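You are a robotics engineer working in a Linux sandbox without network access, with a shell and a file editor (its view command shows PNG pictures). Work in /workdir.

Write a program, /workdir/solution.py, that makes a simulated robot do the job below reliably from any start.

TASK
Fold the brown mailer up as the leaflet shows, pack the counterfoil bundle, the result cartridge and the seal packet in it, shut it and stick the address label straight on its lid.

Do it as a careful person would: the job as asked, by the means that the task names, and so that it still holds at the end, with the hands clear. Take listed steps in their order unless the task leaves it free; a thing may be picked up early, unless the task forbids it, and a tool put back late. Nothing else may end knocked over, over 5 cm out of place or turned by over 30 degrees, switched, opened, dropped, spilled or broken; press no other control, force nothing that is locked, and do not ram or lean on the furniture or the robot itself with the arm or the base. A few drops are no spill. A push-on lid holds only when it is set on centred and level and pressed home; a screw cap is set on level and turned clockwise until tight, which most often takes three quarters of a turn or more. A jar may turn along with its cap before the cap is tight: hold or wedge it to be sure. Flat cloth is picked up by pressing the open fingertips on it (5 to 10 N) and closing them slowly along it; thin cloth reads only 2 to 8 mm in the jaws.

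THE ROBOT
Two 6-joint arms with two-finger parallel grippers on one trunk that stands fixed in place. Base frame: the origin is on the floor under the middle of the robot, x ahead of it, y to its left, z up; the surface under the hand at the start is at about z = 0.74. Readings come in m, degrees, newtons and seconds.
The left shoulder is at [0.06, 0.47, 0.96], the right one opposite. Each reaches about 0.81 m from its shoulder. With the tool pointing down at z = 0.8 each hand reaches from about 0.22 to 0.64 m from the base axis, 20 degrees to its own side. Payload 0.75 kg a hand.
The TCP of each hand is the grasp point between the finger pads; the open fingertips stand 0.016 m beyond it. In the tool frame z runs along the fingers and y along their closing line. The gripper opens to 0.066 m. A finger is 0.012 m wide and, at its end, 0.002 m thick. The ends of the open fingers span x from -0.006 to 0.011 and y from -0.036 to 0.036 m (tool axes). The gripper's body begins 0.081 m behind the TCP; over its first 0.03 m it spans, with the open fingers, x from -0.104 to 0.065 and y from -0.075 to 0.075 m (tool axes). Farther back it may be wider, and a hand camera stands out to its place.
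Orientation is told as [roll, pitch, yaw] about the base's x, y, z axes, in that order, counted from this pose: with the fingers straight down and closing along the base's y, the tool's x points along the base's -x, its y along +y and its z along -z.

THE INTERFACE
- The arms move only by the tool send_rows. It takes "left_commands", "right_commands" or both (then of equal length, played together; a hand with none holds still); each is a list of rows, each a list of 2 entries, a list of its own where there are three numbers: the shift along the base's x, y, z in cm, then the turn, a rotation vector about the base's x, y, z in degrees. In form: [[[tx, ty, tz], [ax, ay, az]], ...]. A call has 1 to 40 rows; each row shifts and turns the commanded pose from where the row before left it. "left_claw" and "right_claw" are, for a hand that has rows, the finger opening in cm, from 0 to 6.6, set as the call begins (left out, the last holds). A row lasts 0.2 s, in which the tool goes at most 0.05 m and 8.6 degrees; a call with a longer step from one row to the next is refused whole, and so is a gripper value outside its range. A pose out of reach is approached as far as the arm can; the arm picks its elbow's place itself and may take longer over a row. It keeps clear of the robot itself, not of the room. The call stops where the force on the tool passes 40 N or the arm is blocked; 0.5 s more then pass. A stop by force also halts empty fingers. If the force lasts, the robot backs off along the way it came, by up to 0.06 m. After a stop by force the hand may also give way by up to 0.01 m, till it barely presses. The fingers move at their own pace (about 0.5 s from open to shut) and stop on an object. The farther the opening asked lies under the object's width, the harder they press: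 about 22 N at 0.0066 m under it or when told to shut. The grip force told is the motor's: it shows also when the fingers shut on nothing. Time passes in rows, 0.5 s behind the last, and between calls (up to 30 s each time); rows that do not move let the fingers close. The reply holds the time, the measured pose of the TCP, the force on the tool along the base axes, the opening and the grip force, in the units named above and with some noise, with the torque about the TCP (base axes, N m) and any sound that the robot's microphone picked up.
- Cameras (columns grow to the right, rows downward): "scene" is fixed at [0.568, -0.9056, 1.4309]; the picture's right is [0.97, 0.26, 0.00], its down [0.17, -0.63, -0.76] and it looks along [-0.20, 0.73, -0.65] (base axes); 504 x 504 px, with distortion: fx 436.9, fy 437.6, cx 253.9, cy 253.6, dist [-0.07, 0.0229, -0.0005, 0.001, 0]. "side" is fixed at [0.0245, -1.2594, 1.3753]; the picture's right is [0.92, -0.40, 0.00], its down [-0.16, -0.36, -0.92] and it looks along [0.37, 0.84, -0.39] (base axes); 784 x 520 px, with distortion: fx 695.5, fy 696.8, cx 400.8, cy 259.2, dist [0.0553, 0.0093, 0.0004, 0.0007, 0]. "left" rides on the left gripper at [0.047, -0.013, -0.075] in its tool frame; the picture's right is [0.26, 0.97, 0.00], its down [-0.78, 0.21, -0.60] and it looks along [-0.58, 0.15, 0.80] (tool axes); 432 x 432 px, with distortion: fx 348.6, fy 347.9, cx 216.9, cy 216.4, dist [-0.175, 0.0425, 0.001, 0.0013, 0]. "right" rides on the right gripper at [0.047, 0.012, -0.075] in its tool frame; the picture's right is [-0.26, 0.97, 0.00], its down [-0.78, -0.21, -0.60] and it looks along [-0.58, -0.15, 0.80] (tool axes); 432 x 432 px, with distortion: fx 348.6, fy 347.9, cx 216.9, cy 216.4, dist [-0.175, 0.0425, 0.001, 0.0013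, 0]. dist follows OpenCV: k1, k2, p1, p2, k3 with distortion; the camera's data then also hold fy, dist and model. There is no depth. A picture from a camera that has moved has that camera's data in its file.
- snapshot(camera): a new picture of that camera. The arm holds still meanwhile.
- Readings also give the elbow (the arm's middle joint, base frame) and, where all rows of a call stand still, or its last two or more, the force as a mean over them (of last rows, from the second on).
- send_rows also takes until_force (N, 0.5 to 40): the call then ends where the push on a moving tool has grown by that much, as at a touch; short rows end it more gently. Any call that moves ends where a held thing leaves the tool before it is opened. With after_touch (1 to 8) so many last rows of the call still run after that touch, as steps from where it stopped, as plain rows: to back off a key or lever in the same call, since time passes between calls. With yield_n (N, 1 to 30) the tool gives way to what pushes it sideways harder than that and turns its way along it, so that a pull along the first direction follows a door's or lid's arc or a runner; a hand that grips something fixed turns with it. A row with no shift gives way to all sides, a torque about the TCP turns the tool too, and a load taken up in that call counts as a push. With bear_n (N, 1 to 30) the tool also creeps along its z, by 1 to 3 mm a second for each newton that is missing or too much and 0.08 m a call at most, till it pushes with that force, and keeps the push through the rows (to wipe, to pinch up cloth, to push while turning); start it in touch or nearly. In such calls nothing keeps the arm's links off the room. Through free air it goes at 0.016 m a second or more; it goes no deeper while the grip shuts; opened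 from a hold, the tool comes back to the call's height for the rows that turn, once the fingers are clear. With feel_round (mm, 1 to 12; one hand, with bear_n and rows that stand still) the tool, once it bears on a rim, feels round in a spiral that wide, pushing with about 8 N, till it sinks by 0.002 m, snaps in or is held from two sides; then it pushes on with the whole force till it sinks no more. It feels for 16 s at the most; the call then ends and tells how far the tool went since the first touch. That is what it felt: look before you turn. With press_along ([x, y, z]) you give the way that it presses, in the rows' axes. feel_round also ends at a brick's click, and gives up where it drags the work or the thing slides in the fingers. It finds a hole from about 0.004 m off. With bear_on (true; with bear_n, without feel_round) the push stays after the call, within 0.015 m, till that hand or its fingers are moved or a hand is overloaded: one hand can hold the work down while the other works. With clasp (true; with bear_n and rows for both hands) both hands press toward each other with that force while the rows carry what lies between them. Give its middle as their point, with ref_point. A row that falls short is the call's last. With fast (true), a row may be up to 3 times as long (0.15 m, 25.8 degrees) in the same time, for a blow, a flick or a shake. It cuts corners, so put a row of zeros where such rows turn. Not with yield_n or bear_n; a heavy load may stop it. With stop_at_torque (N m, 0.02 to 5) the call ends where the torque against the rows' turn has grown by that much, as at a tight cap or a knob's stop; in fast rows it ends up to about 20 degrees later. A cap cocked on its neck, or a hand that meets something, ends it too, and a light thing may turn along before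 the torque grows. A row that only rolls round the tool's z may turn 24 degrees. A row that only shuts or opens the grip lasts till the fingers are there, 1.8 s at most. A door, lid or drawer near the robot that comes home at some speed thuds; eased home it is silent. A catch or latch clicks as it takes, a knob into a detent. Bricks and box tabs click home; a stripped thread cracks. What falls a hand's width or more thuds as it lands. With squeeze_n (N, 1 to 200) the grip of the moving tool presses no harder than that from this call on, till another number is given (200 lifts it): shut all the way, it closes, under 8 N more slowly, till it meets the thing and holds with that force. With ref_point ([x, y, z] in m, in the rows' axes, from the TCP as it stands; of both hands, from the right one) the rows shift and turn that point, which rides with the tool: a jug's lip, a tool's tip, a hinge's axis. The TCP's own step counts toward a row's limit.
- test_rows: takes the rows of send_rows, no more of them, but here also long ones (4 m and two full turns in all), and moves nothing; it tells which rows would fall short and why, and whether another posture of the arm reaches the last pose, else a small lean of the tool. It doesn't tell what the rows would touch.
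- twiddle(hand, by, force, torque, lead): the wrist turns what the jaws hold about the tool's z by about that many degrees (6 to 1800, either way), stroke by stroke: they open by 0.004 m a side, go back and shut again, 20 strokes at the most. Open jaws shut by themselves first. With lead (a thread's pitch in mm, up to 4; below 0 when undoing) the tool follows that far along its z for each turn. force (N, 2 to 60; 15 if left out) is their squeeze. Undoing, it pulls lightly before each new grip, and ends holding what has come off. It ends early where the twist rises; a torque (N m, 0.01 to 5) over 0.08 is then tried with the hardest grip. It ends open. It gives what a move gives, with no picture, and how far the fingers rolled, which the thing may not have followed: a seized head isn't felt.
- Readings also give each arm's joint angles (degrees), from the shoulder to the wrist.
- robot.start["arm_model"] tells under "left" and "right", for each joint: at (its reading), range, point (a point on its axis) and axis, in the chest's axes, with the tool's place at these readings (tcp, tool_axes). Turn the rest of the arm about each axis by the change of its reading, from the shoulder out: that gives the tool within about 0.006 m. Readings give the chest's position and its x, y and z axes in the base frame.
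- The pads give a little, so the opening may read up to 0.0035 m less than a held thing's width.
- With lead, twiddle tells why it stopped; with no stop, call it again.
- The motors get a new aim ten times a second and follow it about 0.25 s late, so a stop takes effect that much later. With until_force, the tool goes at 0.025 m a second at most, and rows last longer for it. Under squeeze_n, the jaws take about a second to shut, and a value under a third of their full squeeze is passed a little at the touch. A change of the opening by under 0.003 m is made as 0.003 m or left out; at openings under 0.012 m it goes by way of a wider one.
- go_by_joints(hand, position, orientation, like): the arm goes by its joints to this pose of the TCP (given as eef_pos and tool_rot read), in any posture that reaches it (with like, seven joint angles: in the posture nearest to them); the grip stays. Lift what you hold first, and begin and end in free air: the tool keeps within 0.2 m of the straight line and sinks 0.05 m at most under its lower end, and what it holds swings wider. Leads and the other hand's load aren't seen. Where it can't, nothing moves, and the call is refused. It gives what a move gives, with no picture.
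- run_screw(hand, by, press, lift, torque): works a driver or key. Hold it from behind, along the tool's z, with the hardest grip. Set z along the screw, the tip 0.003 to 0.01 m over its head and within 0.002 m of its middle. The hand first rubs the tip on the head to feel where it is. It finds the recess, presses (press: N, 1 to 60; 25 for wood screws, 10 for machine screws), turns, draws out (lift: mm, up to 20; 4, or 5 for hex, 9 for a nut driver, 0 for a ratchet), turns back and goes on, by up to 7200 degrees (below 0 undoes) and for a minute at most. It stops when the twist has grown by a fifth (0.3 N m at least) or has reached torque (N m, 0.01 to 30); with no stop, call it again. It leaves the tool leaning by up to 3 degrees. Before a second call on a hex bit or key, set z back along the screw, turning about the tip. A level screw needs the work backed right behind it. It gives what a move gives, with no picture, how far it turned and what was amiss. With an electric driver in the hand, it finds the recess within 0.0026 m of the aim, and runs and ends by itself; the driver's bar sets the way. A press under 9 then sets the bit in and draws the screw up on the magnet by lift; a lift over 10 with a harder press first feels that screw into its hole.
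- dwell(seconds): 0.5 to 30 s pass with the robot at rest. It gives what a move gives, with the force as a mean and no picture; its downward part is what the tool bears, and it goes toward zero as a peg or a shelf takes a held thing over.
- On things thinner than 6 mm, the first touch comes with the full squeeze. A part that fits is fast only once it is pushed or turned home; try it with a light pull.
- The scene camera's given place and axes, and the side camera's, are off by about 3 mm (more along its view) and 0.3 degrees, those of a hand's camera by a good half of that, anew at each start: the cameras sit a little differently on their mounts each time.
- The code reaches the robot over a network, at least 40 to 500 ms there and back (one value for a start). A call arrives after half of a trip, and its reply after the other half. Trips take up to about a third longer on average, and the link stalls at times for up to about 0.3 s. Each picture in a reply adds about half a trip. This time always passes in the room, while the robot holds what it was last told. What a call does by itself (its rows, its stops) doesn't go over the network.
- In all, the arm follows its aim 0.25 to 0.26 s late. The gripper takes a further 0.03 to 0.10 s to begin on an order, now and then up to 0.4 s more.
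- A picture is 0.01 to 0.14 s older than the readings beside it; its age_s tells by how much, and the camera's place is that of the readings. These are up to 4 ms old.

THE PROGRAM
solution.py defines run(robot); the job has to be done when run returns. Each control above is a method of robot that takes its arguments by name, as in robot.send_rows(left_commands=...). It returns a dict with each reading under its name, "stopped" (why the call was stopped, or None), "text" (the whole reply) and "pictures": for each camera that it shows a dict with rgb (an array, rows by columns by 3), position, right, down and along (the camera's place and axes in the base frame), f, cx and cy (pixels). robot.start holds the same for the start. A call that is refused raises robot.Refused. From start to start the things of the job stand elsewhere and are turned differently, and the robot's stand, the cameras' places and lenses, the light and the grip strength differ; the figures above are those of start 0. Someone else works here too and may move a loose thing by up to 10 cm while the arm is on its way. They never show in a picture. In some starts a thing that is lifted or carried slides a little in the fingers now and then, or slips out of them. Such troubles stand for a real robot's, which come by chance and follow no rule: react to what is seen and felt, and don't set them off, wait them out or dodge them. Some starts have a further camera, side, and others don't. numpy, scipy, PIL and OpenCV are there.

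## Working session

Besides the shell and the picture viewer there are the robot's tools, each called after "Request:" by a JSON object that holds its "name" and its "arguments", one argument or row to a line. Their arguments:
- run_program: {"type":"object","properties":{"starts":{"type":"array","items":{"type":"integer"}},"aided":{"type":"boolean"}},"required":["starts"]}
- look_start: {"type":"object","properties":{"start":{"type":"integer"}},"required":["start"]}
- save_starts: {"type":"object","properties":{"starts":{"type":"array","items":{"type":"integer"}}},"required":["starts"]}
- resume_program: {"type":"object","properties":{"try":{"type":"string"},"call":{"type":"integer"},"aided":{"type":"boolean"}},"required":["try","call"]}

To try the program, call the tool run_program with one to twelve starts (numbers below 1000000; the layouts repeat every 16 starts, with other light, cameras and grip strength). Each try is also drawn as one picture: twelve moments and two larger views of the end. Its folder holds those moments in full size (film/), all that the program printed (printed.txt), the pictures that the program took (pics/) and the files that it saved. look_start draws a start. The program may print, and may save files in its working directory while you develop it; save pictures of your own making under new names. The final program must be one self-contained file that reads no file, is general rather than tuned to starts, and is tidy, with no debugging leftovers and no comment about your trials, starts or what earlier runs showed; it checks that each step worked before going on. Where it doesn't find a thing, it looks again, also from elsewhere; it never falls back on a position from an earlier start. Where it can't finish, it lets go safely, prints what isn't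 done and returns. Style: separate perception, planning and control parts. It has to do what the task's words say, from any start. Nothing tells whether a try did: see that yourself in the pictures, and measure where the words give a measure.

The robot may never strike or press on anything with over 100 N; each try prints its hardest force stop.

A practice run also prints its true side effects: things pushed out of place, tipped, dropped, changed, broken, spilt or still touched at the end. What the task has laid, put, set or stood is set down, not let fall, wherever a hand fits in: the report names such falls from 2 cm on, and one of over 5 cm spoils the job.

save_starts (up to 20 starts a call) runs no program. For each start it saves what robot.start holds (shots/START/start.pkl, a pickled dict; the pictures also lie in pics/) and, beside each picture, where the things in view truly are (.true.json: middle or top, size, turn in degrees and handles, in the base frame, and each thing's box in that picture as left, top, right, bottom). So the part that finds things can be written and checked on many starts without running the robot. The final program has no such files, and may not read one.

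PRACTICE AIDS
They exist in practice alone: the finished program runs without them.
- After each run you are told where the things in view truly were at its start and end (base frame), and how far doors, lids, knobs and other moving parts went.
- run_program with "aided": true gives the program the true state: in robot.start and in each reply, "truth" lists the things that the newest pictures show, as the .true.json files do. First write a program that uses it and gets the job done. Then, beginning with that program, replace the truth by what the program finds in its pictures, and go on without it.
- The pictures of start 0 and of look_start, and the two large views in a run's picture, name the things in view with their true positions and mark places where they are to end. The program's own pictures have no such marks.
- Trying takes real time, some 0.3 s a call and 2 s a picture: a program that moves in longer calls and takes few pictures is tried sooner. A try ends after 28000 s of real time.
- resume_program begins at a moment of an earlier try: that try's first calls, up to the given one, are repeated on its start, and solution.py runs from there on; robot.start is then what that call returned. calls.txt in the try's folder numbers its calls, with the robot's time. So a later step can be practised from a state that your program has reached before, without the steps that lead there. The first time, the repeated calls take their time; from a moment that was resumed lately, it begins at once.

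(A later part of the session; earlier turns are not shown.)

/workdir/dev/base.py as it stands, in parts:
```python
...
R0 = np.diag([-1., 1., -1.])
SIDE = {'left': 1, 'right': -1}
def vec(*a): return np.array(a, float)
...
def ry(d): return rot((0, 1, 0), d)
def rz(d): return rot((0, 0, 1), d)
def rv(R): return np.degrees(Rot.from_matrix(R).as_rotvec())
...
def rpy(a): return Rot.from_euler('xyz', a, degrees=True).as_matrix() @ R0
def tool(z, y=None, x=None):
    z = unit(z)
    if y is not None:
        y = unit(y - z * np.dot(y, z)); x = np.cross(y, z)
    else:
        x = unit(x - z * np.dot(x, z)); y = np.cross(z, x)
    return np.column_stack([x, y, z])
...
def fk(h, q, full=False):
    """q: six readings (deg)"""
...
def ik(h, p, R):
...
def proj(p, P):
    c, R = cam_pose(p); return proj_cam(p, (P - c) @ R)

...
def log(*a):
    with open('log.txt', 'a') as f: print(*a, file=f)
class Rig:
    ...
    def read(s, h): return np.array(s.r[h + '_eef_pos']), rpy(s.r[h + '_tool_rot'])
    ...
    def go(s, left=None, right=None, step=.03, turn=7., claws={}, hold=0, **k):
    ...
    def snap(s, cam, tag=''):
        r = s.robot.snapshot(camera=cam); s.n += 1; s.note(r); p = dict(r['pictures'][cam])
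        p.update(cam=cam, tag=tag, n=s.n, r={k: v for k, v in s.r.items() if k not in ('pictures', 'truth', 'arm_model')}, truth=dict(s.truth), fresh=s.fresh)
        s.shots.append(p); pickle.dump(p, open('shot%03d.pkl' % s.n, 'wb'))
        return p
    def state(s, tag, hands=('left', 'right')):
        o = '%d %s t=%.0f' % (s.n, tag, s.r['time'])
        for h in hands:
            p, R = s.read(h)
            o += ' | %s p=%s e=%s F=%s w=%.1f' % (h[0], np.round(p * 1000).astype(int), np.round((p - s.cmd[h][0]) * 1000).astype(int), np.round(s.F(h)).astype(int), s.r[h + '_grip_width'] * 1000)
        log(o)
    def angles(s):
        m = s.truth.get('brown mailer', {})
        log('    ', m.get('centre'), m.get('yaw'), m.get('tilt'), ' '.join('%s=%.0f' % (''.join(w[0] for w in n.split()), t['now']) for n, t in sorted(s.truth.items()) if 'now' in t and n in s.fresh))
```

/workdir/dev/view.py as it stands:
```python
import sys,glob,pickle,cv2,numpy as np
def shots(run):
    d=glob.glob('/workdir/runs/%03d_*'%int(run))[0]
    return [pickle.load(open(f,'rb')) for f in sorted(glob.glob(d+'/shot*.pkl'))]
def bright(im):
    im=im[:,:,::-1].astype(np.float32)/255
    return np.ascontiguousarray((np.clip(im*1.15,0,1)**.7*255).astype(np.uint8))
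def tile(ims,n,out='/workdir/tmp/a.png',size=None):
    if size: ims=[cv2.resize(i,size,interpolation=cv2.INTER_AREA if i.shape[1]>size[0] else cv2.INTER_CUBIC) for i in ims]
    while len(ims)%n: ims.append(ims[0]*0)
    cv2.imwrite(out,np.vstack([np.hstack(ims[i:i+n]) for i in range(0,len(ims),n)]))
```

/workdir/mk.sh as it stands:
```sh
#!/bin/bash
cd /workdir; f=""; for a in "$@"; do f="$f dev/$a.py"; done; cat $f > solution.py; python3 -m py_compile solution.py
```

View /workdir/tmp/a.png

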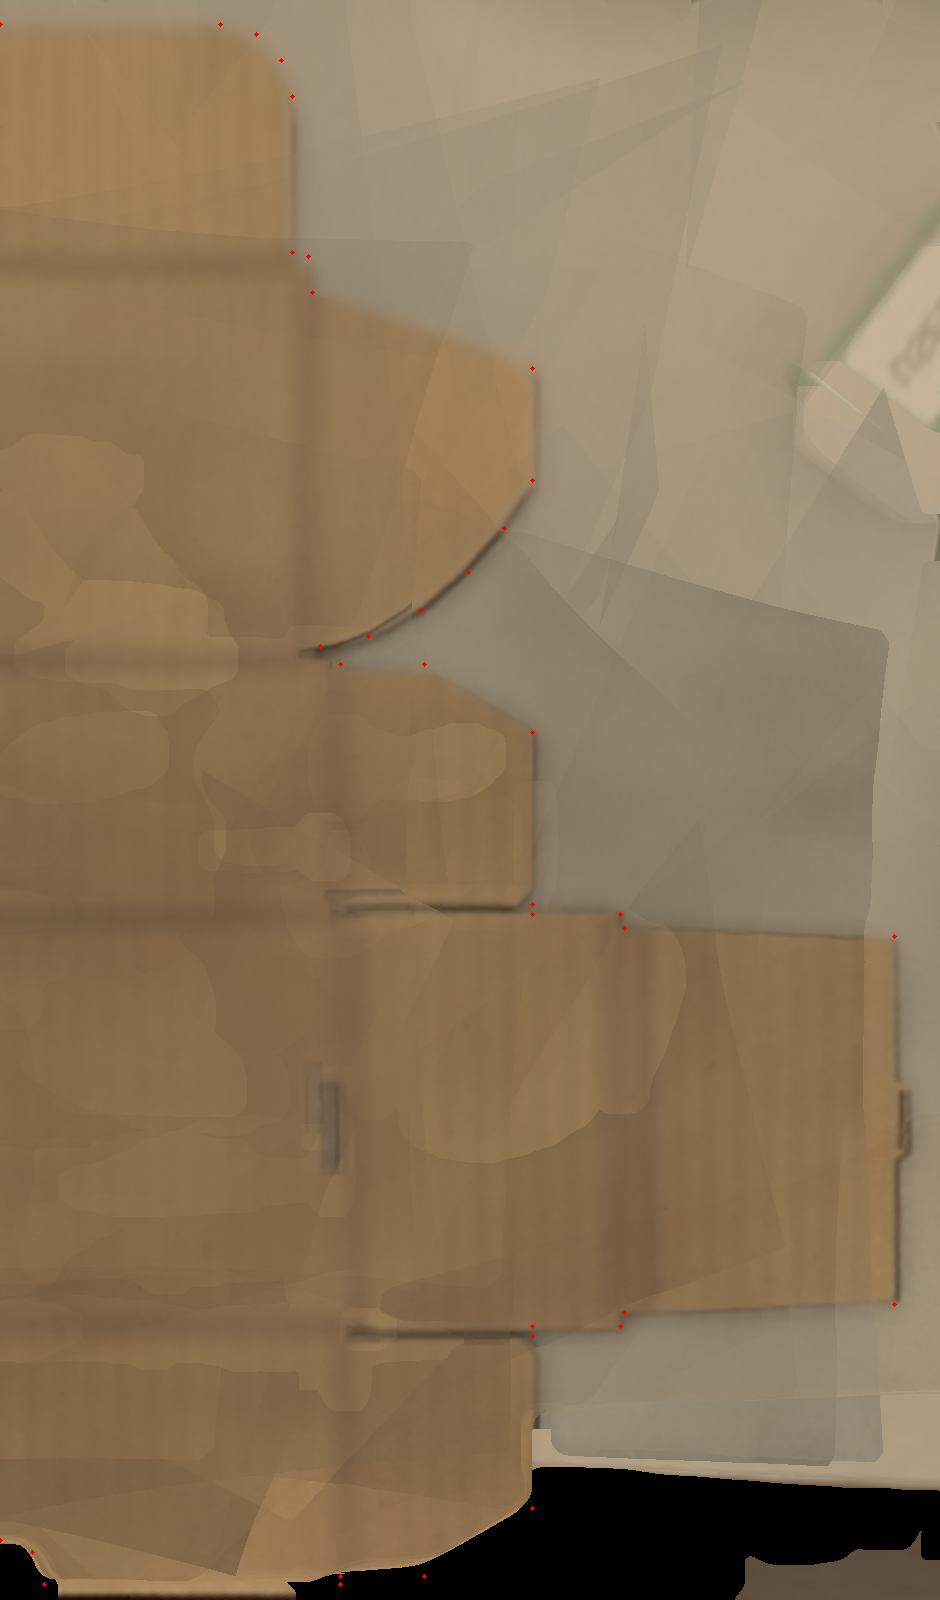

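```bash
cd /workdir; cat > tmp/jfit.py <<'E'
import sys; sys.path.insert(0,'/workdir/dev')
from base import *
from scipy.optimize import least_squares
D=pickle.load(open('/workdir/tmp/cal5.pkl','rb'))
for h in SIDE:
    d=[x for x in D if x[0]==h and x[7][:3].max()<2.2]
    def res(x,pr=True):
        o=[]
        for _,q,p0,T0,p,T,e,sd in d:
            pp,R=fk(h,ik(h,p0,T0)+x[:6]); pp=pp+R@x[6:9]*.001
            o.append(np.r_[(pp-p)*1000,rv(R@T.T)*5])
        return np.r_[np.ravel(o),x[:6]/3,x[6:]/1.5] if pr else np.array(o)
    r=least_squares(res,np.zeros(9)); print(h,r.x.round(2),res(r.x,False).std(0).round(2))
E
sed -i 's/^HALF=.*/HALF=np.array([(0,277),(55,277),(64,274.5),(70.5,268),(73,259),(73,217),(77,216),(78,209.5),(133,190),(133,162),(126,150),(117,139),(105,129.5),(92,123),(80,120),(85,114),(106,114),(133,98),(133,58),(129,54),(133,51.5),(155,51.5),(156,48),(223.5,46),(223.5,-46),(156,-48),(155,-51.5),(133,-51.5),(129,-54),(133,-58),(133,-98),(106,-114),(85,-114),(85,-116.5),(11,-116.5),(8,-109),(0,-106)])\/1000/' dev/flatfit.py; python3 dev/flatfit.py | cut -c1-75; python3 tmp/jfit.py; python3 - <<'E'
import cv2,numpy as np
from scipy.ndimage import gaussian_filter1d as G
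im=cv2.imread('/workdir/tmp/a.png').astype(float).mean(2)
v=G(im[:,40:250].mean(1),8,order=2)
for y in (216.3,116.5,51.5,-51.5):
    i=int((280-y)*4); print(y,280-(i-30+v[i-30:i+30].argmax())/4)
for x,(a,b) in ((77,(350,600)),(85,(700,880)),(88,(950,1040)),(156.5,(950,1280))):
    v=G(im[a:b].mean(0),8 if x<150 else 20,order=2); i=int(x*4); print(x,(i-30+v[i-30:i+30].argmax())/4)
E
```

```text
l 0.28 239 dTCP [-3.2 -3.5 -0.8] dR [-1.1 -0.7  1.7] tool [-0.5 -1.8 -1.2] 
l 0.24 129 dTCP [-5.3 -5.1  1.5] dR [-0.8 -0.5  1.8] tool [ 0.2 -0.9 -1.8] 
l 0.22 244 dTCP [-2.3 -3.5 -0.6] dR [-1.5 -0.6  1.7] tool [-1.1 -1.3 -1.7] 
l 0.32 192 dTCP [-1.4 -4.8  0.3] dR [-1.2 -0.4  1.6] tool [ 0.8 -1.5 -1.2] 
l 0.22 223 dTCP [-5.6 -4.5 -1. ] dR [-1.7 -0.1  1.3] tool [ 0.5 -1.1 -1.8] 
l 0.23 151 dTCP [-4.  -4.2  4.2] dR [-0.6 -0.3  1.9] tool [-0.2 -1.1 -1.6] 
l 0.25 164 dTCP [-5.3 -5.  -1.2] dR [-1.4 -0.2  1.2] tool [ 1.  -0.9 -1.3] 
l 0.26 167 dTCP [-4.3 -4.9  2.9] dR [-1.  -0.4  1.8] tool [-0.  -1.2 -1.7] 
l 0.21  82 dTCP [-1.5 -3.2 -1.3] dR [-1.3 -0.2  1.3] tool [ 1.5 -0.2 -1. ] 
l 0.17 106 dTCP [-4.1 -8.5  0.2] dR [-1.2 -0.4  2.1] tool [ 0.4 -1.1 -2.2] 
l 0.26 161 dTCP [-1.4 -4.5  1.2] dR [-1.3 -0.4  1.7] tool [ 0.4 -1.6 -1.3] 
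l 0.35 179 dTCP [-2.8 -2.9 -0. ] dR [-1.3 -0.3  1.3] tool [ 1.5 -0.8 -0.8] 
l 0.29 206 dTCP [-5.  -2.6 -0.8] dR [-1.4 -0.6  1.1] tool [ 0.8 -1.5 -0.9] 
l 0.31 222 dTCP [-4.2 -2.4 -1.5] dR [-1.9 -0.5  1.5] tool [-0.9 -1.5 -1.8] 
r 0.30 192 dTCP [-0.2 -2.2 -4. ] dR [-3.2 -2.5  2.7] tool [ 4.4  0.9 -1.7] 
r 0.34 223 dTCP [0.8 2.3 3.2] dR [-3.2 -3.1  1.6] tool [ 2.8  3.4 -1.8] sd 
r 0.11  39 dTCP [ 1.1 -2.4 -5.9] dR [-3.  -1.8  3.4] tool [ 4.3 -0.3 -2.2] 
r 0.34 222 dTCP [ 3.1 -2.  -0.3] dR [-2.6 -2.7  2.2] tool [ 3.3  2.4 -1.5] 
r 0.17  84 dTCP [ 2.2 -1.1 -4.5] dR [-3.  -2.5  3.1] tool [ 3.7 -2.1 -2.7] 
r 0.24 106 dTCP [ 5.  -1.5 -5.5] dR [-2.9 -1.5  3.6] tool [ 2.1  3.7 -2.5] 
r 0.31 141 dTCP [-0.7 -3.7 -5.1] dR [-2.7 -1.8  4.2] tool [ 3.4  1.6 -3.8] 
r 0.30 232 dTCP [ 3.2 -2.3 -4.2] dR [-2.8 -2.1  3.4] tool [ 1.3  2.2 -4.2] 
r 0.35 187 dTCP [ 2.4 -1.1 -0.4] dR [-3.  -2.6  2.6] tool [ 2.8  2.7 -2.7] 
r 0.27 117 dTCP [ 1.1 -1.2 -4.4] dR [-3.1 -2.   2.9] tool [ 1.   3.7 -2.7] 
r 0.22 164 dTCP [-0.9 -4.5 -4.3] dR [-3.  -1.4  3.1] tool [ 0.1  4.  -2.1] 
r 0.37 179 dTCP [ 0.4 -1.9 -3.5] dR [-3.1 -2.6  2.4] tool [ 4.5  1.1 -0.8] 
left [ 0.19 -0.84  0.7   0.63 -1.2   1.48 -0.25 -2.22  2.59] [0.9  1.19 1.23 1.63 0.86 1.06]
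right [ 1.16  0.68 -0.63 -3.88  0.93 -0.57 -0.31  0.93  0.57] [0.99 1.18 1.22 1.25 0.95 0.85]
216.3 215.75
116.5 116.0
51.5 51.25
-51.5 -51.5
77 77.25
85 85.0
88 88.0
156.5 157.25
```

```bash
cd /workdir; cat > tmp/fing.py <<'E'
import sys; sys.path.insert(0,'/workdir/dev')
from base import *
from view import *
ims=[]
for h in SIDE:
  for y in (.033,-.033):
    acc=0
    for s in range(16):
        d=pickle.load(open(f'/workdir/shots/{s}/start.pkl','rb')); p=d['pictures'][h]
        X,Z=np.meshgrid(np.arange(-.035,.035,.0002),np.arange(-.055,.025,.0002))
        P=np.stack([X,X*0+y,Z],-1)@rpy(d[h+'_tool_rot']).T+d[h+'_eef_pos']; uv=proj(p,P).astype(np.float32)
        acc=acc+cv2.remap(p['rgb'],uv[...,0],uv[...,1],cv2.INTER_CUBIC)/16.
    im=bright(acc)
    for k in range(-50,30,10):
        cv2.line(im,(0,(k+55)*5),(400,(k+55)*5),(0,255,0) if k else (0,0,255),1); cv2.line(im,((k+35)*5,0),((k+35)*5,400),(0,255,0) if k else (0,0,255),1)
    ims.append(im)
tile(ims,4)
E
python3 tmp/fing.py
cat >> dev/base.py <<'E'
TIP=.016
DQ={'left':vec(0.19,-0.84,0.7,0.63,-1.2,1.48),'right':vec(1.16,0.68,-0.63,-3.88,0.93,-0.57)}
def C(h,p,R,y=0.,x=0.):
    """command pose that brings the fingertip (offset y along the closing line) to p"""
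    q=ik(h,p-R@vec(x,y,TIP),R)
    return fk(h,q-DQ[h])
def true(g,h,y=0.,x=0.):
    p,R=fk(h,ik(h,*g.read(h))+DQ[h]); return p+R@vec(x,y,TIP),R
E
cat > dev/e2.py <<'E'
def run(robot):
    g=Rig(robot)
    m=g.truth['brown mailer']; M=rz(m['yaw']); O=vec(*m['centre'][:2],.74)
    W=lambda x,y,z:O+M@vec(x,y,z)/1000
    def st(tag):
        g.state(tag); log('     tips',(M.T@(true(g,'left')[0]-O)*1000).round(1),(M.T@(true(g,'right',yf)[0]-O)*1000).round(1)); g.angles()
    RL=M@tool(vec(.35,0,-1),x=vec(-1,0,0))
    RR=M@tool(vec(-1,0,-1),x=vec(0,-1,0)); yf=-.034*np.sign(RR[2,1])
    log(ik('left',*C('left',W(0,0,0),RL)),ik('right',*C('right',W(240,0,0),RR,yf)))
    g.go(left=C('left',W(-10,0,60),RL),right=C('right',W(245,0,100),RR,yf))
    g.go(left=C('left',W(-10,0,15),RL),right=C('right',W(245,0,15),RR,yf),step=.015); g.snap('scene'); st('above')
    for z in (5,0,-5,-10,-15,-20,-25):
        g.go(left=C('left',W(-10,0,z),RL),right=C('right',W(245,0,max(z,-5)),RR,yf)); st('down %d'%z)
    for x in (235,225,220,215,210):
        g.go(right=C('right',W(x,0,-5),RR,yf)); st('in %d'%x)
    g.snap('right'); g.snap('scene')
    for a in (0,3,6,10,15,20,30,40,50):
        r=123
        g.go(right=C('right',W(88+r*np.cos(np.radians(a)),0,r*np.sin(np.radians(a))),RR,yf),step=.01); st('arc %d'%a)
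        if a in (10,30): g.snap('right'); g.snap('left'); g.snap('scene')
    g.go(right=C('right',W(240,0,100),RR,yf),step=.01); st('away'); g.snap('scene')
    g.go(right=C('right',W(240,0,100),RR,yf),hold=30); st('wait')
E
./mk.sh base e2
```

```text
(no output)
```

View /workdir/tmp/a.png

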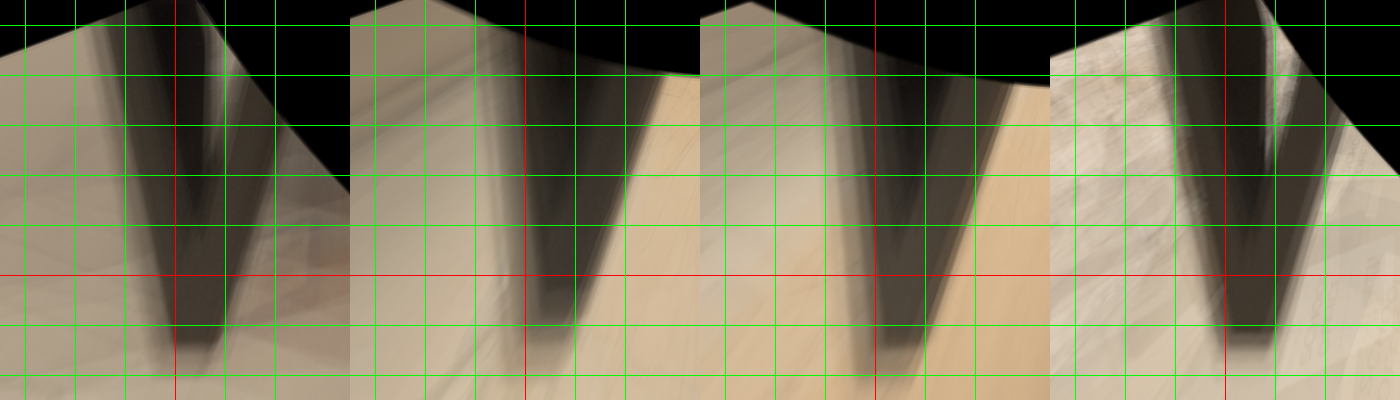

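Request:
{"name": "run_program", "arguments": {
  "starts": [3],
  "aided": true
}}

```text
start 3: the program ran to its end; ended at 35 s after 35 calls; force stops 2, the hardest at 44 N; side effects: none; picture: runs/006_start3/film.png
truly, at the start (base frame, m): brown mailer middle [0.337, -0.001, 0.741], turned -89.0 degrees; counterfoil bundle middle [0.413, 0.277, 0.748], turned 15.0 degrees; brown mailer inside top [0.341, -0.001, 0.743], turned -89.0 degrees; result cartridge middle [0.472, 0.382, 0.748], turned -10.0 degrees; seal packet middle [0.528, 0.241, 0.748], turned 38.0 degrees; address label middle [0.43, -0.353, 0.815], turned -99.0 degrees; brown mailer left inner wall middle [0.334, 0.191, 0.741], turned to -0.0 degrees (shut 90.0, open 0.0); brown mailer right front ear middle [0.255, -0.11, 0.741], turned to -0.0 degrees (shut 90.0, open 0.0); brown mailer front wall middle [0.253, -0.002, 0.741], turned to -0.0 degrees (shut 90.0, open 0.0); brown mailer right outer wall middle [0.338, -0.122, 0.741], turned to -0.0 degrees (shut 90.0, open 0.0); brown mailer left wall top middle [0.335, 0.156, 0.741], turned to -0.0 degrees (shut 90.0, open 0.0); brown mailer right wall top middle [0.338, -0.158, 0.741], turned to -0.0 degrees (shut 90.0, open 0.0); brown mailer right inner wall middle [0.339, -0.193, 0.741], turned to -0.0 degrees (shut 90.0, open 0.0); brown mailer right back ear middle [0.42, -0.108, 0.741], turned to 0.0 degrees (shut 90.0, open 0.0); brown mailer left outer wall middle [0.335, 0.12, 0.741], turned to -0.0 degrees (shut 90.0, open 0.0); brown mailer left back ear middle [0.418, 0.107, 0.741], turned to 0.0 degrees (shut 90.0, open 0.0)
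truly, at the end (base frame, m): brown mailer middle [0.344, 0.019, 0.742], turned -91.0 degrees; counterfoil bundle middle [0.413, 0.277, 0.748], turned 15.0 degrees; brown mailer inside top [0.348, 0.019, 0.743], turned -91.0 degrees; result cartridge middle [0.472, 0.382, 0.748], turned -10.0 degrees; seal packet middle [0.528, 0.241, 0.748], turned 38.0 degrees; address label middle [0.43, -0.353, 0.815], turned -99.0 degrees; brown mailer front wall middle [0.26, 0.02, 0.741], turned to -0.0 degrees (shut 90.0, open 0.0); brown mailer back wall middle [0.428, 0.017, 0.742], turned to -0.0 degrees (shut 90.0, open 0.0); brown mailer right outer wall middle [0.342, -0.102, 0.742], turned to -0.0 degrees (shut 90.0, open 0.0); brown mailer right front ear middle [0.26, -0.087, 0.742], turned to 0.0 degrees (shut 90.0, open 0.0); brown mailer right back ear middle [0.425, -0.09, 0.742], turned to 0.0 degrees (shut 90.0, open 0.0); brown mailer left outer wall middle [0.346, 0.14, 0.742], turned to -0.0 degrees (shut 90.0, open 0.0); brown mailer right inner wall middle [0.341, -0.173, 0.742], turned to 0.0 degrees (shut 90.0, open 0.0); brown mailer right wall top middle [0.341, -0.138, 0.742], turned to 0.0 degrees (shut 90.0, open 0.0); brown mailer left front ear middle [0.264, 0.128, 0.742], turned to 0.0 degrees (shut 90.0, open 0.0); brown mailer left back ear middle [0.429, 0.125, 0.742], turned to 0.0 degrees (shut 90.0, open 0.0)
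truly, parts that move: brown mailer left inner wall turns from 90 (shut) to 0 (open) degrees: -0 at the start, -0 to -0 on the way, -0 at the end; brown mailer right front ear turns from 90 (shut) to 0 (open) degrees: -0 at the start, -0 to -0 on the way, 0 at the end; brown mailer front wall turns from 90 (shut) to 0 (open) degrees: -0 at the start, -0 to -0 on the way, -0 at the end; brown mailer right outer wall turns from 90 (shut) to 0 (open) degrees: -0 at the start, -0 to 0.1 on the way, -0 at the end; brown mailer left wall top turns from 90 (shut) to 0 (open) degrees: -0 at the start, -0 to -0 on the way, -0 at the end; brown mailer right wall top turns from 90 (shut) to 0 (open) degrees: -0 at the start, -0 to -0 on the way, 0 at the end; brown mailer right inner wall turns from 90 (shut) to 0 (open) degrees: -0 at the start, -0 to -0 on the way, 0 at the end; brown mailer right back ear turns from 90 (shut) to 0 (open) degrees: 0 at the start, 0 to 0 on the way, 0 at the end
```

```bash
cd /workdir; cat $(ls -d runs/* | tail -1)/log.txt | sed 's/ [a-z]*=-\?0\b//g' | paste - - - | cut -c1-260
```

```text
[ 55.2115  45.2832  83.8814  17.4486  37.2922 -48.3473] [ 18.3771  27.3639 131.6611  90.2472  41.2739 -59.1606]	3 above t=5 | l p=[334  18 767] e=[-3  1  2] F=[0 0 1] w=66.0 | r p=[ 349 -239  800] e=[-3 -1  5] F=[-2  0  2] w=66.0	     tips [-11.2  -2.8  17.5] 
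     [0.337, -0.001, 0.741] -89.0 0	4 down 5 t=6 | l p=[335  18 760] e=[-2  1  5] F=[0 2 6] w=65.8 | r p=[ 347 -240  789] e=[-6 -2  5] F=[-3 -1  2] w=66.0	     tips [-11.1  -2.4  10.1] [246.   -6.4   9.4]
     [0.337, -0.001, 0.741] -89.0 0	5 down 0 t=7 | l p=[336  17 759] e=[-1  0 10] F=[-4  5 13] w=65.3 | r p=[ 347 -240  784] e=[-6 -2  5] F=[-3 -2  4] w=66.0	     tips [-9.9 -1.   9.7] [245.9  -6.5   5.1]
     [0.338, -0.003, 0.741] -89.0 0	6 down -5 t=8 | l p=[338  16 759] e=[ 1 -2 14] F=[-6  9 18] w=65.1 | r p=[ 347 -241  779] e=[-6 -2  5] F=[-3 -2  3] w=66.0	     tips [-8.   0.7  9.6] [246.   -6.8   0.1]
     [0.339, -0.004, 0.741] -89.0 0	7 down -10 t=9 | l p=[339  14 759] e=[ 2 -3 19] F=[-7 11 23] w=65.1 | r p=[ 347 -241  779] e=[-6 -2  5] F=[-3 -1  3] w=66.0	     tips [-6.4  1.7  9.5] [246.   -6.6  -0. ]
     [0.34, -0.006, 0.741] -89.0 0	8 down -15 t=9 | l p=[340  12 759] e=[ 3 -5 24] F=[-8 12 27] w=65.5 | r p=[ 347 -241  779] e=[-6 -2  5] F=[-3 -1  3] w=66.0	     tips [-4.2  3.2  9.4] [246.   -6.6  -0. ]
     [0.342, -0.008, 0.741] -89.0 0	9 down -20 t=10 | l p=[341  10 759] e=[ 4 -7 29] F=[-8 14 32] w=65.5 | r p=[ 347 -241  779] e=[-6 -2  5] F=[-3  0  3] w=66.0	     tips [-2.3  4.3  9.4] [246.1  -6.5  -0. ]
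     [0.343, -0.01, 0.741] -89.0 0	STOP 10 stopped in row 1 (left hand): the force on the tool passed its limit at 41 N (the readings are from after the stop); the commanded pose is now the measured one	10 down -25 t=11 | l p=[342   8 759] e=[0 0 0] F=[1 0 5] 
     tips [-0.4  4.9  9.7] [245.8  -5.8  -0.1]	     [0.344, -0.012, 0.741] -89.0 0	11 in 235 t=12 | l p=[342   9 759] e=[0 0 0] F=[ 0 -1  2] w=66.0 | r p=[ 352 -236  778] e=[-1 -7  4] F=[-11 -13  19] w=64.9
     tips [-0.6  5.1  9.7] [241.4  -2.3  -1.3]	     [0.344, -0.012, 0.741] -89.0 0	STOP 12 stopped in row 1 (right hand): the force on the tool passed its limit at 44 N (the readings are from after the stop); the commanded pose is now the measured one
12 in 225 t=13 | l p=[342   8 759] e=[0 0 0] F=[-1  3  5] w=66.0 | r p=[ 353 -235  778] e=[0 0 0] F=[ 0 -1  4] w=65.3	     tips [-0.5  4.9  9.8] [241.1  -2.   -1. ]	     [0.344, -0.012, 0.741] -89.0 0
13 in 220 t=14 | l p=[343  10 759] e=[1 1 0] F=[0 1 0] w=66.0 | r p=[ 353 -215  778] e=[ 0 -1  4] F=[-3 -1  6] w=65.3	     tips [-1.6  6.1  9.9] [220.8   0.8  -0.9]	     [0.344, 0.007, 0.742] -89.0 0
14 in 215 t=15 | l p=[343  10 759] e=[1 1 0] F=[0 2 0] w=66.0 | r p=[ 354 -208  778] e=[1 1 4] F=[-3 -2  8] w=65.1	     tips [-1.6  6.1  9.9] [213.8   1.4  -0.9]	     [0.344, 0.014, 0.742] -90.0 0
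15 in 210 t=15 | l p=[343  10 759] e=[1 1 0] F=[0 1 0] w=66.0 | r p=[ 354 -204  778] e=[2 0 4] F=[-2 -1  7] w=65.1	     tips [-1.6  6.1  9.9] [209.2   2.2  -1. ]	     [0.344, 0.019, 0.742] -91.0 0
18 arc 0 t=16 | l p=[343  10 759] e=[1 1 0] F=[0 2 1] w=66.0 | r p=[ 354 -204  778] e=[ 2  1 -1] F=[2 2 0] w=65.1	     tips [-1.6  6.1  9.9] [209.6   2.1  -1. ]	     [0.344, 0.019, 0.742] -91.0 0
19 arc 3 t=17 | l p=[343  10 759] e=[1 1 0] F=[-1  1  0] w=66.0 | r p=[ 353 -205  781] e=[ 0  0 -4] F=[ 4  1 -5] w=66.0	     tips [-1.6  6.1  9.9] [211.1   0.5   2.1]	     [0.344, 0.019, 0.742] -91.0 0
20 arc 6 t=18 | l p=[343  10 759] e=[1 1 0] F=[-1  1  0] w=66.0 | r p=[ 353 -205  787] e=[ 1 -1 -6] F=[ 3  2 -4] w=66.0	     tips [-1.6  6.1  9.9] [211.    0.9   7.3]	     [0.344, 0.019, 0.742] -91.0 0
21 arc 10 t=19 | l p=[343  10 759] e=[1 1 0] F=[-1  1 -1] w=66.0 | r p=[ 353 -204  796] e=[ 1 -1 -5] F=[ 3  2 -4] w=66.0	     tips [-1.6  6.1  9.9] [210.4   0.8  16.1]	     [0.344, 0.019, 0.742] -91.0 0
25 arc 15 t=20 | l p=[343  10 759] e=[1 1 0] F=[-2  1  1] w=66.0 | r p=[ 353 -201  807] e=[ 0 -1 -5] F=[ 3  1 -4] w=66.0	     tips [-1.6  6.1  9.9] [208.1   0.5  26.8]	     [0.344, 0.019, 0.742] -91.0 0
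26 arc 20 t=21 | l p=[343  10 759] e=[1 1 0] F=[0 2 1] w=66.0 | r p=[ 352 -198  816] e=[ 0 -2 -6] F=[ 2  1 -4] w=66.0	     tips [-1.6  6.1  9.9] [205.8  -0.2  36.1]	     [0.344, 0.019, 0.742] -91.0 0
27 arc 30 t=23 | l p=[343  10 759] e=[1 1 0] F=[ 0  2 -1] w=66.0 | r p=[ 348 -188  834] e=[-4 -1 -8] F=[ 1  0 -4] w=66.0	     tips [-1.6  6.1  9.9] [196.   -4.2  53.8]	     [0.344, 0.019, 0.742] -91.0 0
31 arc 40 t=24 | l p=[343  10 759] e=[1 1 0] F=[-1  1  0] w=66.0 | r p=[ 348 -175  852] e=[-3 -1 -8] F=[ 1  0 -3] w=66.0	     tips [-1.6  6.1  9.9] [183.4  -3.3  70.9]	     [0.344, 0.019, 0.742] -91.0 0
32 arc 50 t=25 | l p=[343  10 759] e=[1 1 0] F=[-2  1  0] w=66.0 | r p=[ 348 -161  866] e=[ -3  -2 -10] F=[ 1 -1 -4] w=66.0	     tips [-1.6  6.1  9.9] [169.5  -2.9  84.2]	     [0.344, 0.019, 0.742] -91.0 0
33 away t=28 | l p=[343  10 759] e=[1 1 0] F=[-2  2  1] w=66.0 | r p=[ 352 -228  877] e=[ 1  3 -4] F=[ 4  2 -3] w=66.0	     tips [-1.6  6.1  9.9] [237.4   1.   95.6]	     [0.344, 0.019, 0.742] -91.0 0
35 wait t=34 | l p=[343  10 759] e=[1 1 0] F=[-1  2  0] w=66.0 | r p=[ 352 -228  877] e=[ 1  3 -4] F=[ 3  2 -3] w=66.0	     tips [-1.6  6.1  9.9] [237.4   0.7  95.7]	     [0.344, 0.019, 0.742] -91.0 0
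```

```bash
cd /workdir; cat >> dev/base.py <<'E'
def jac(h,q,at=None):
    p,R,P,A=fk(h,q,True)
    if at is not None: p=p+R@at
    return np.vstack([np.cross(A,p-P).T,A.T])
E
cat > tmp/kp.py <<'E'
import sys; sys.path.insert(0,'/workdir/dev')
from base import *
from view import *
S=[s for s in shots(5) if s['tag']=='cal']
E=[np.array(l.strip('[]\n').split(),float) for l in open('/workdir/runs/005_start3/log.txt') if l[0]=='[']
T=[]
for s,e in zip(S,E):
    h=s['cam']; r=s['r']; q=np.delete(r[h+'_joint angles'],2)
    T.append(jac(h,q).T@np.r_[r[h+'_contact_force'],r[h+'_torque']])
T=np.array(T);E=np.array(E)
np.set_printoptions(precision=2)
for j in range(6):
    k=np.polyfit(np.radians(E[:,j]),T[:,j],1); print(j,k,np.std(T[:,j]-np.polyval(k,np.radians(E[:,j]))).round(3))
Q=np.array([np.delete(s['r'][s['cam']+'_joint angles'],2) for s in S])
for i in range(1,len(S)): print(np.round(Q[i]-Q[i-1]).astype(int),E[i],T[i],Q[i][1:3])
E
python3 tmp/kp.py
```

```text
0 [-18.06  -0.11] 0.413
1 [-8.73  0.25] 0.473
2 [55.11 -0.61] 1.555
3 [ 4.41 -0.12] 0.1
4 [-31.54   0.16] 1.278
5 [-0.57 -0.01] 0.029
[ 18  46 -49 -23   5  28] [-0.28 -0.69  1.52  0.88 -0.27 -0.34] [-0.37  0.88  2.19 -0.02  1.51 -0.02] [47.9 60. ]
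[-17 -62  74  15 -36 -51] [-0.62  0.47 -0.64  1.17  1.47 -1.51] [ 0.1  -0.14 -1.33  0.07 -0.73 -0.04] [-13.8 133.9]
[ 19  22 -25  10  11  76] [-0.27 -1.18  1.33 -0.05 -0.14 -0.03] [ 0.26  0.24  1.68 -0.27  0.88 -0.04] [  8.1 109.3]
[ 15   1  -3 -42   8   0] [-0.46 -0.61  0.07  1.03 -0.26 -0.54] [-0.04 -0.53 -0.47 -0.07 -0.    0.01] [  8.7 106. ]
[-26  27 -33  34  14 -47] [-0.31 -0.39  1.15  0.35 -0.1   0.01] [ 0.13  0.32  1.96 -0.23  1.39  0.  ] [36.1 73.3]
[ 26  14 -24 -26  22  48] [ 0.14 -0.83  1.51  0.82 -0.82 -0.58] [-0.38  0.43  2.04  0.09  1.82 -0.02] [50.  49.4]
[-18 -24  34  18 -29 -27] [-0.03  1.41 -0.3   0.2   0.39  0.36] [-0.36 -0.15 -2.42 -0.07 -1.68  0.01] [25.7 83.1]
[  9  29 -36  -3  25  65] [ 0.1  -1.2   2.79 -0.64 -1.6  -0.16] [-0.05  1.38  2.72 -0.19  2.   -0.04] [54.3 47.4]
[  2 -21  38  -6 -43 -23] [-0.02  0.9   0.8   0.14 -0.46  0.23] [-0.14 -0.18 -2.26 -0.06 -1.47  0.03] [32.9 85.5]
[-11 -24  22  22   2 -30] [ 0.2   0.55  0.47  0.3  -0.71  0.03] [-0.72 -0.26 -2.27 -0.02 -1.52 -0.  ] [  8.8 107.6]
[  7  28 -48  -4  40  41] [-0.07 -1.    1.91 -0.2  -1.07 -0.12] [ 0.47  0.54  2.03 -0.12  1.53 -0.02] [36.8 59.2]
[  0   7 -14 -11  14 -26] [-0.31 -0.57  1.19  0.66 -0.72  0.26] [-0.08  1.05  2.28 -0.05  1.68 -0.03] [43.7 44.9]
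[ -9 -33  55 -11 -47 -64] [-0.04  1.28 -1.02  1.1   1.62 -0.52] [ 0.04  0.44 -1.48 -0.09 -1.13 -0.02] [ 11.1 100.3]
[ -3  21 -30  16  25  53] [-0.53 -1.11  1.88  0.86 -0.44 -0.81] [ 0.28  0.69  1.73 -0.15  1.01 -0.04] [32.1 70.6]
[ 20   2  -5 -35  -1 -36] [-0.33  1.64 -0.98  1.5   1.47 -0.83] [ 1.28  0.02 -2.29  0.1  -1.99  0.01] [34.1 65.3]
[-20  20 -18  48   1  66] [-0.24 -0.25  2.97  0.18 -1.47 -0.78] [-0.89 -0.54 -2.09 -0.03 -1.9  -0.01] [54.4 47.7]
[ 16 -23  21 -38   5 -57] [-0.7   1.14 -0.47  1.47  0.94 -0.86] [ 0.65 -0.2  -2.46  0.06 -1.87 -0.  ] [31.8 68.5]
[ -1  17 -10  26 -18  81] [-0.23 -1.6   2.7  -0.   -1.48 -0.54] [ 0.15 -0.57 -0.09  0.    0.26 -0.02] [48.5 58.3]
[ -9   1  -3   3  13 -86] [-0.33 -0.66  1.66  1.22  0.24  0.02] [ 0.25  0.65  2.12 -0.11  1.61 -0.02] [49.6 55.6]
[ -6 -24  40   8 -28  29] [-0.4   0.64  0.56  0.75  0.3  -1.25] [-0.03  0.2  -1.43  0.12 -0.94 -0.03] [25.6 95.7]
[  6 -27  26 -28 -13 -37] [-1.18  0.59 -0.71  2.69  1.9  -2.58] [ 0.02  0.01 -1.48  0.06 -0.8   0.07] [ -1.3 121.2]
[  8  26 -37  -3  26  14] [-0.79 -0.63  0.94  1.42  0.13 -1.21] [-0.49  0.06  1.49 -0.03  1.07  0.04] [24.4 84. ]
[-11  19 -22  12   4 -31] [-0.47 -0.01  0.45  0.81  1.23 -0.34] [-0.11  0.72  1.99 -0.14  1.35 -0.01] [43.6 62.4]
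[-15 -14  19  12   5 -18] [-0.41  1.64 -0.72  0.5   1.51 -0.19] [-0.37  0.5  -1.49  0.02 -1.51  0.05] [29.8 81.7]
[ 17  10 -26  -4  22  75] [-0.43 -0.61  1.62  0.96 -0.44 -0.36] [ 0.06  0.61  2.05 -0.21  1.47  0.05] [40.2 56. ]
```

```bash
cd /workdir; cat > dev/e3.py <<'E'
def run(robot):
    g=Rig(robot); D=[]
    def rec(tag): D.append((tag,{h:(ik(h,*g.cmd[h]),ik(h,*g.read(h)),g.F(h),np.array(g.r[h+'_torque'])) for h in SIDE})); pickle.dump(D,open('d.pkl','wb'))
    g.go(**g.cmd,claws={'left':0,'right':0},hold=3); g.state('zero')
    log(robot.test_rows(left_commands=[[[1,0,0],[0,0,0]]])['text'])
    log(robot.test_rows(left_commands=[[[100,0,0],[0,0,0]]])['text'])
    log(robot.test_rows(left_commands=[[[-5,-20,0],[0,0,0]],[[-5,-10,0],[0,0,0]]])['text'])
    R={h:rz(-60*SIDE[h])@ry(-20)@R0 for h in SIDE}
    P={h:vec(.36,.09*SIDE[h],.80) for h in SIDE}
    g.go(**{h:(P[h],R[h]) for h in SIDE}); Q={h:ik(h,P[h],R[h]) for h in SIDE}
    for j in range(6):
        for a in (1,2,3,2.5,2,1.5,1,0,-1,-2,-3,-2.5,-2,-1.5,-1,0):
            g.go(**{h:fk(h,Q[h]+a*np.eye(6)[j]) for h in SIDE}); rec(('j',j,a))
    for k,(x,y,t) in enumerate(((.36,.09,20),(.36,.2,0),(.5,.09,20))):
        R={h:rz(-60*SIDE[h])@ry(-t)@R0 for h in SIDE}
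        for z in (60,20,10,5,0,-5,-10,-15,-10,-5,0,5,10,15,20,60):
            g.go(**{h:C(h,vec(x,y*SIDE[h],.743+z/1000),R[h],x=.004) for h in SIDE}); rec(('p',k,z))
    g.go(**{h:C(h,vec(x,y*SIDE[h],.763),R[h],x=.004) for h in SIDE})
    g.go(left=C('left',vec(x,y,.72),R['left'],x=.004),until_force=5); log(g.r['text']); log(true(g,'left',x=.004)[0])
    g.go(left=g.cmd['left'],hold=5,bear_n=6,bear_on=True); log(g.r['text']); log(true(g,'left',x=.004)[0])
E
./mk.sh base e3
cat > tmp/kp.py <<'E'
import sys,glob; sys.path.insert(0,'/workdir/dev')
from base import *
np.set_printoptions(precision=2)
D=pickle.load(open(sorted(glob.glob('/workdir/runs/*'))[-1]+'/d.pkl','rb'))
for j in range(6):
    for h in SIDE: print(j,h[0],np.array([d[h][1][j]-d[h][0][j] for t,d in D if t[:2]==('j',j)]))
for h in ('right',):
    for t,d in D:
        if t[0]=='p' and t[1]<2:
            qc,q,F,T=d[h]; p,R=fk(h,q+DQ[h]); print(t[2],((p+R@vec(.004,0,TIP))*1000).round(1),q-qc,F.round(1),(jac(h,q,vec(.004,0,TIP))[:3].T@F).round(1))
E
```

```text
(no output)
```

Request:
{"name": "run_program", "arguments": {
  "starts": [3],
  "aided": true
}}

```text
start 3: the program ran to its end; ended at 130 s after 152 calls; force stops 1, the hardest at 45 N; side effects: returns box left dust is still touched; picture: runs/007_start3/film.png
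truly, at the start (base frame, m): brown mailer middle [0.337, -0.001, 0.741], turned -89.0 degrees; counterfoil bundle middle [0.413, 0.277, 0.748], turned 15.0 degrees; brown mailer inside top [0.341, -0.001, 0.743], turned -89.0 degrees; result cartridge middle [0.472, 0.382, 0.748], turned -10.0 degrees; seal packet middle [0.528, 0.241, 0.748], turned 38.0 degrees; address label middle [0.43, -0.353, 0.815], turned -99.0 degrees; brown mailer left inner wall middle [0.334, 0.191, 0.741], turned to -0.0 degrees (shut 90.0, open 0.0); brown mailer right front ear middle [0.255, -0.11, 0.741], turned to -0.0 degrees (shut 90.0, open 0.0); brown mailer front wall middle [0.253, -0.002, 0.741], turned to -0.0 degrees (shut 90.0, open 0.0); brown mailer right outer wall middle [0.338, -0.122, 0.741], turned to -0.0 degrees (shut 90.0, open 0.0); brown mailer left wall top middle [0.335, 0.156, 0.741], turned to -0.0 degrees (shut 90.0, open 0.0); brown mailer right wall top middle [0.338, -0.158, 0.741], turned to -0.0 degrees (shut 90.0, open 0.0); brown mailer right inner wall middle [0.339, -0.193, 0.741], turned to -0.0 degrees (shut 90.0, open 0.0); brown mailer right back ear middle [0.42, -0.108, 0.741], turned to 0.0 degrees (shut 90.0, open 0.0); brown mailer left outer wall middle [0.335, 0.12, 0.741], turned to -0.0 degrees (shut 90.0, open 0.0); brown mailer left back ear middle [0.418, 0.107, 0.741], turned to 0.0 degrees (shut 90.0, open 0.0)
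truly, at the end (base frame, m): brown mailer middle [0.34, -0.002, 0.742], turned -89.0 degrees; counterfoil bundle middle [0.413, 0.277, 0.748], turned 15.0 degrees; brown mailer inside top [0.344, -0.002, 0.743], turned -89.0 degrees; result cartridge middle [0.472, 0.382, 0.748], turned -10.0 degrees; seal packet middle [0.528, 0.241, 0.748], turned 38.0 degrees; address label middle [0.43, -0.353, 0.815], turned -99.0 degrees; brown mailer left lid wing middle [0.505, 0.1, 0.741], turned to 0.0 degrees (shut 90.0, open 0.0); brown mailer right lid wing middle [0.507, -0.102, 0.742], turned to 0.0 degrees (shut 90.0, open 0.0); brown mailer left back ear middle [0.421, 0.106, 0.742], turned to 0.0 degrees (shut 90.0, open 0.0); brown mailer lid middle [0.506, -0.001, 0.741], turned to 0.0 degrees (shut 90.0, open 0.0); brown mailer right back ear middle [0.423, -0.109, 0.742], turned to 0.0 degrees (shut 90.0, open 0.0); brown mailer back wall middle [0.424, -0.002, 0.742], turned to -0.0 degrees (shut 90.0, open 0.0); brown mailer tuck flap middle [0.585, 0.0, 0.742], turned to 0.0 degrees (shut 90.0, open 0.0); brown mailer left outer wall middle [0.339, 0.119, 0.742], turned to 0.0 degrees (shut 90.0, open 0.0); brown mailer right outer wall middle [0.341, -0.123, 0.742], turned to 0.0 degrees (shut 90.0, open 0.0); brown mailer left wall top middle [0.338, 0.154, 0.742], turned to -0.1 degrees (shut 90.0, open 0.0)
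truly, parts that move: brown mailer left inner wall turns from 90 (shut) to 0 (open) degrees: -0 at the start, -0 to 0.1 on the way, 0.1 at the end; brown mailer right front ear turns from 90 (shut) to 0 (open) degrees: -0 at the start, -0 to -0 on the way, 0 at the end; brown mailer front wall turns from 90 (shut) to 0 (open) degrees: -0 at the start, -0 to -0 on the way, -0 at the end; brown mailer right outer wall turns from 90 (shut) to 0 (open) degrees: -0 at the start, -0 to -0 on the way, 0 at the end; brown mailer left wall top turns from 90 (shut) to 0 (open) degrees: -0 at the start, -0.1 to -0 on the way, -0.1 at the end; brown mailer right wall top turns from 90 (shut) to 0 (open) degrees: -0 at the start, -0.1 to -0 on the way, -0.1 at the end; brown mailer right inner wall turns from 90 (shut) to 0 (open) degrees: -0 at the start, -0 to 0.1 on the way, 0.1 at the end; brown mailer right back ear turns from 90 (shut) to 0 (open) degrees: 0 at the start, 0 to 0 on the way, 0 at the end
```

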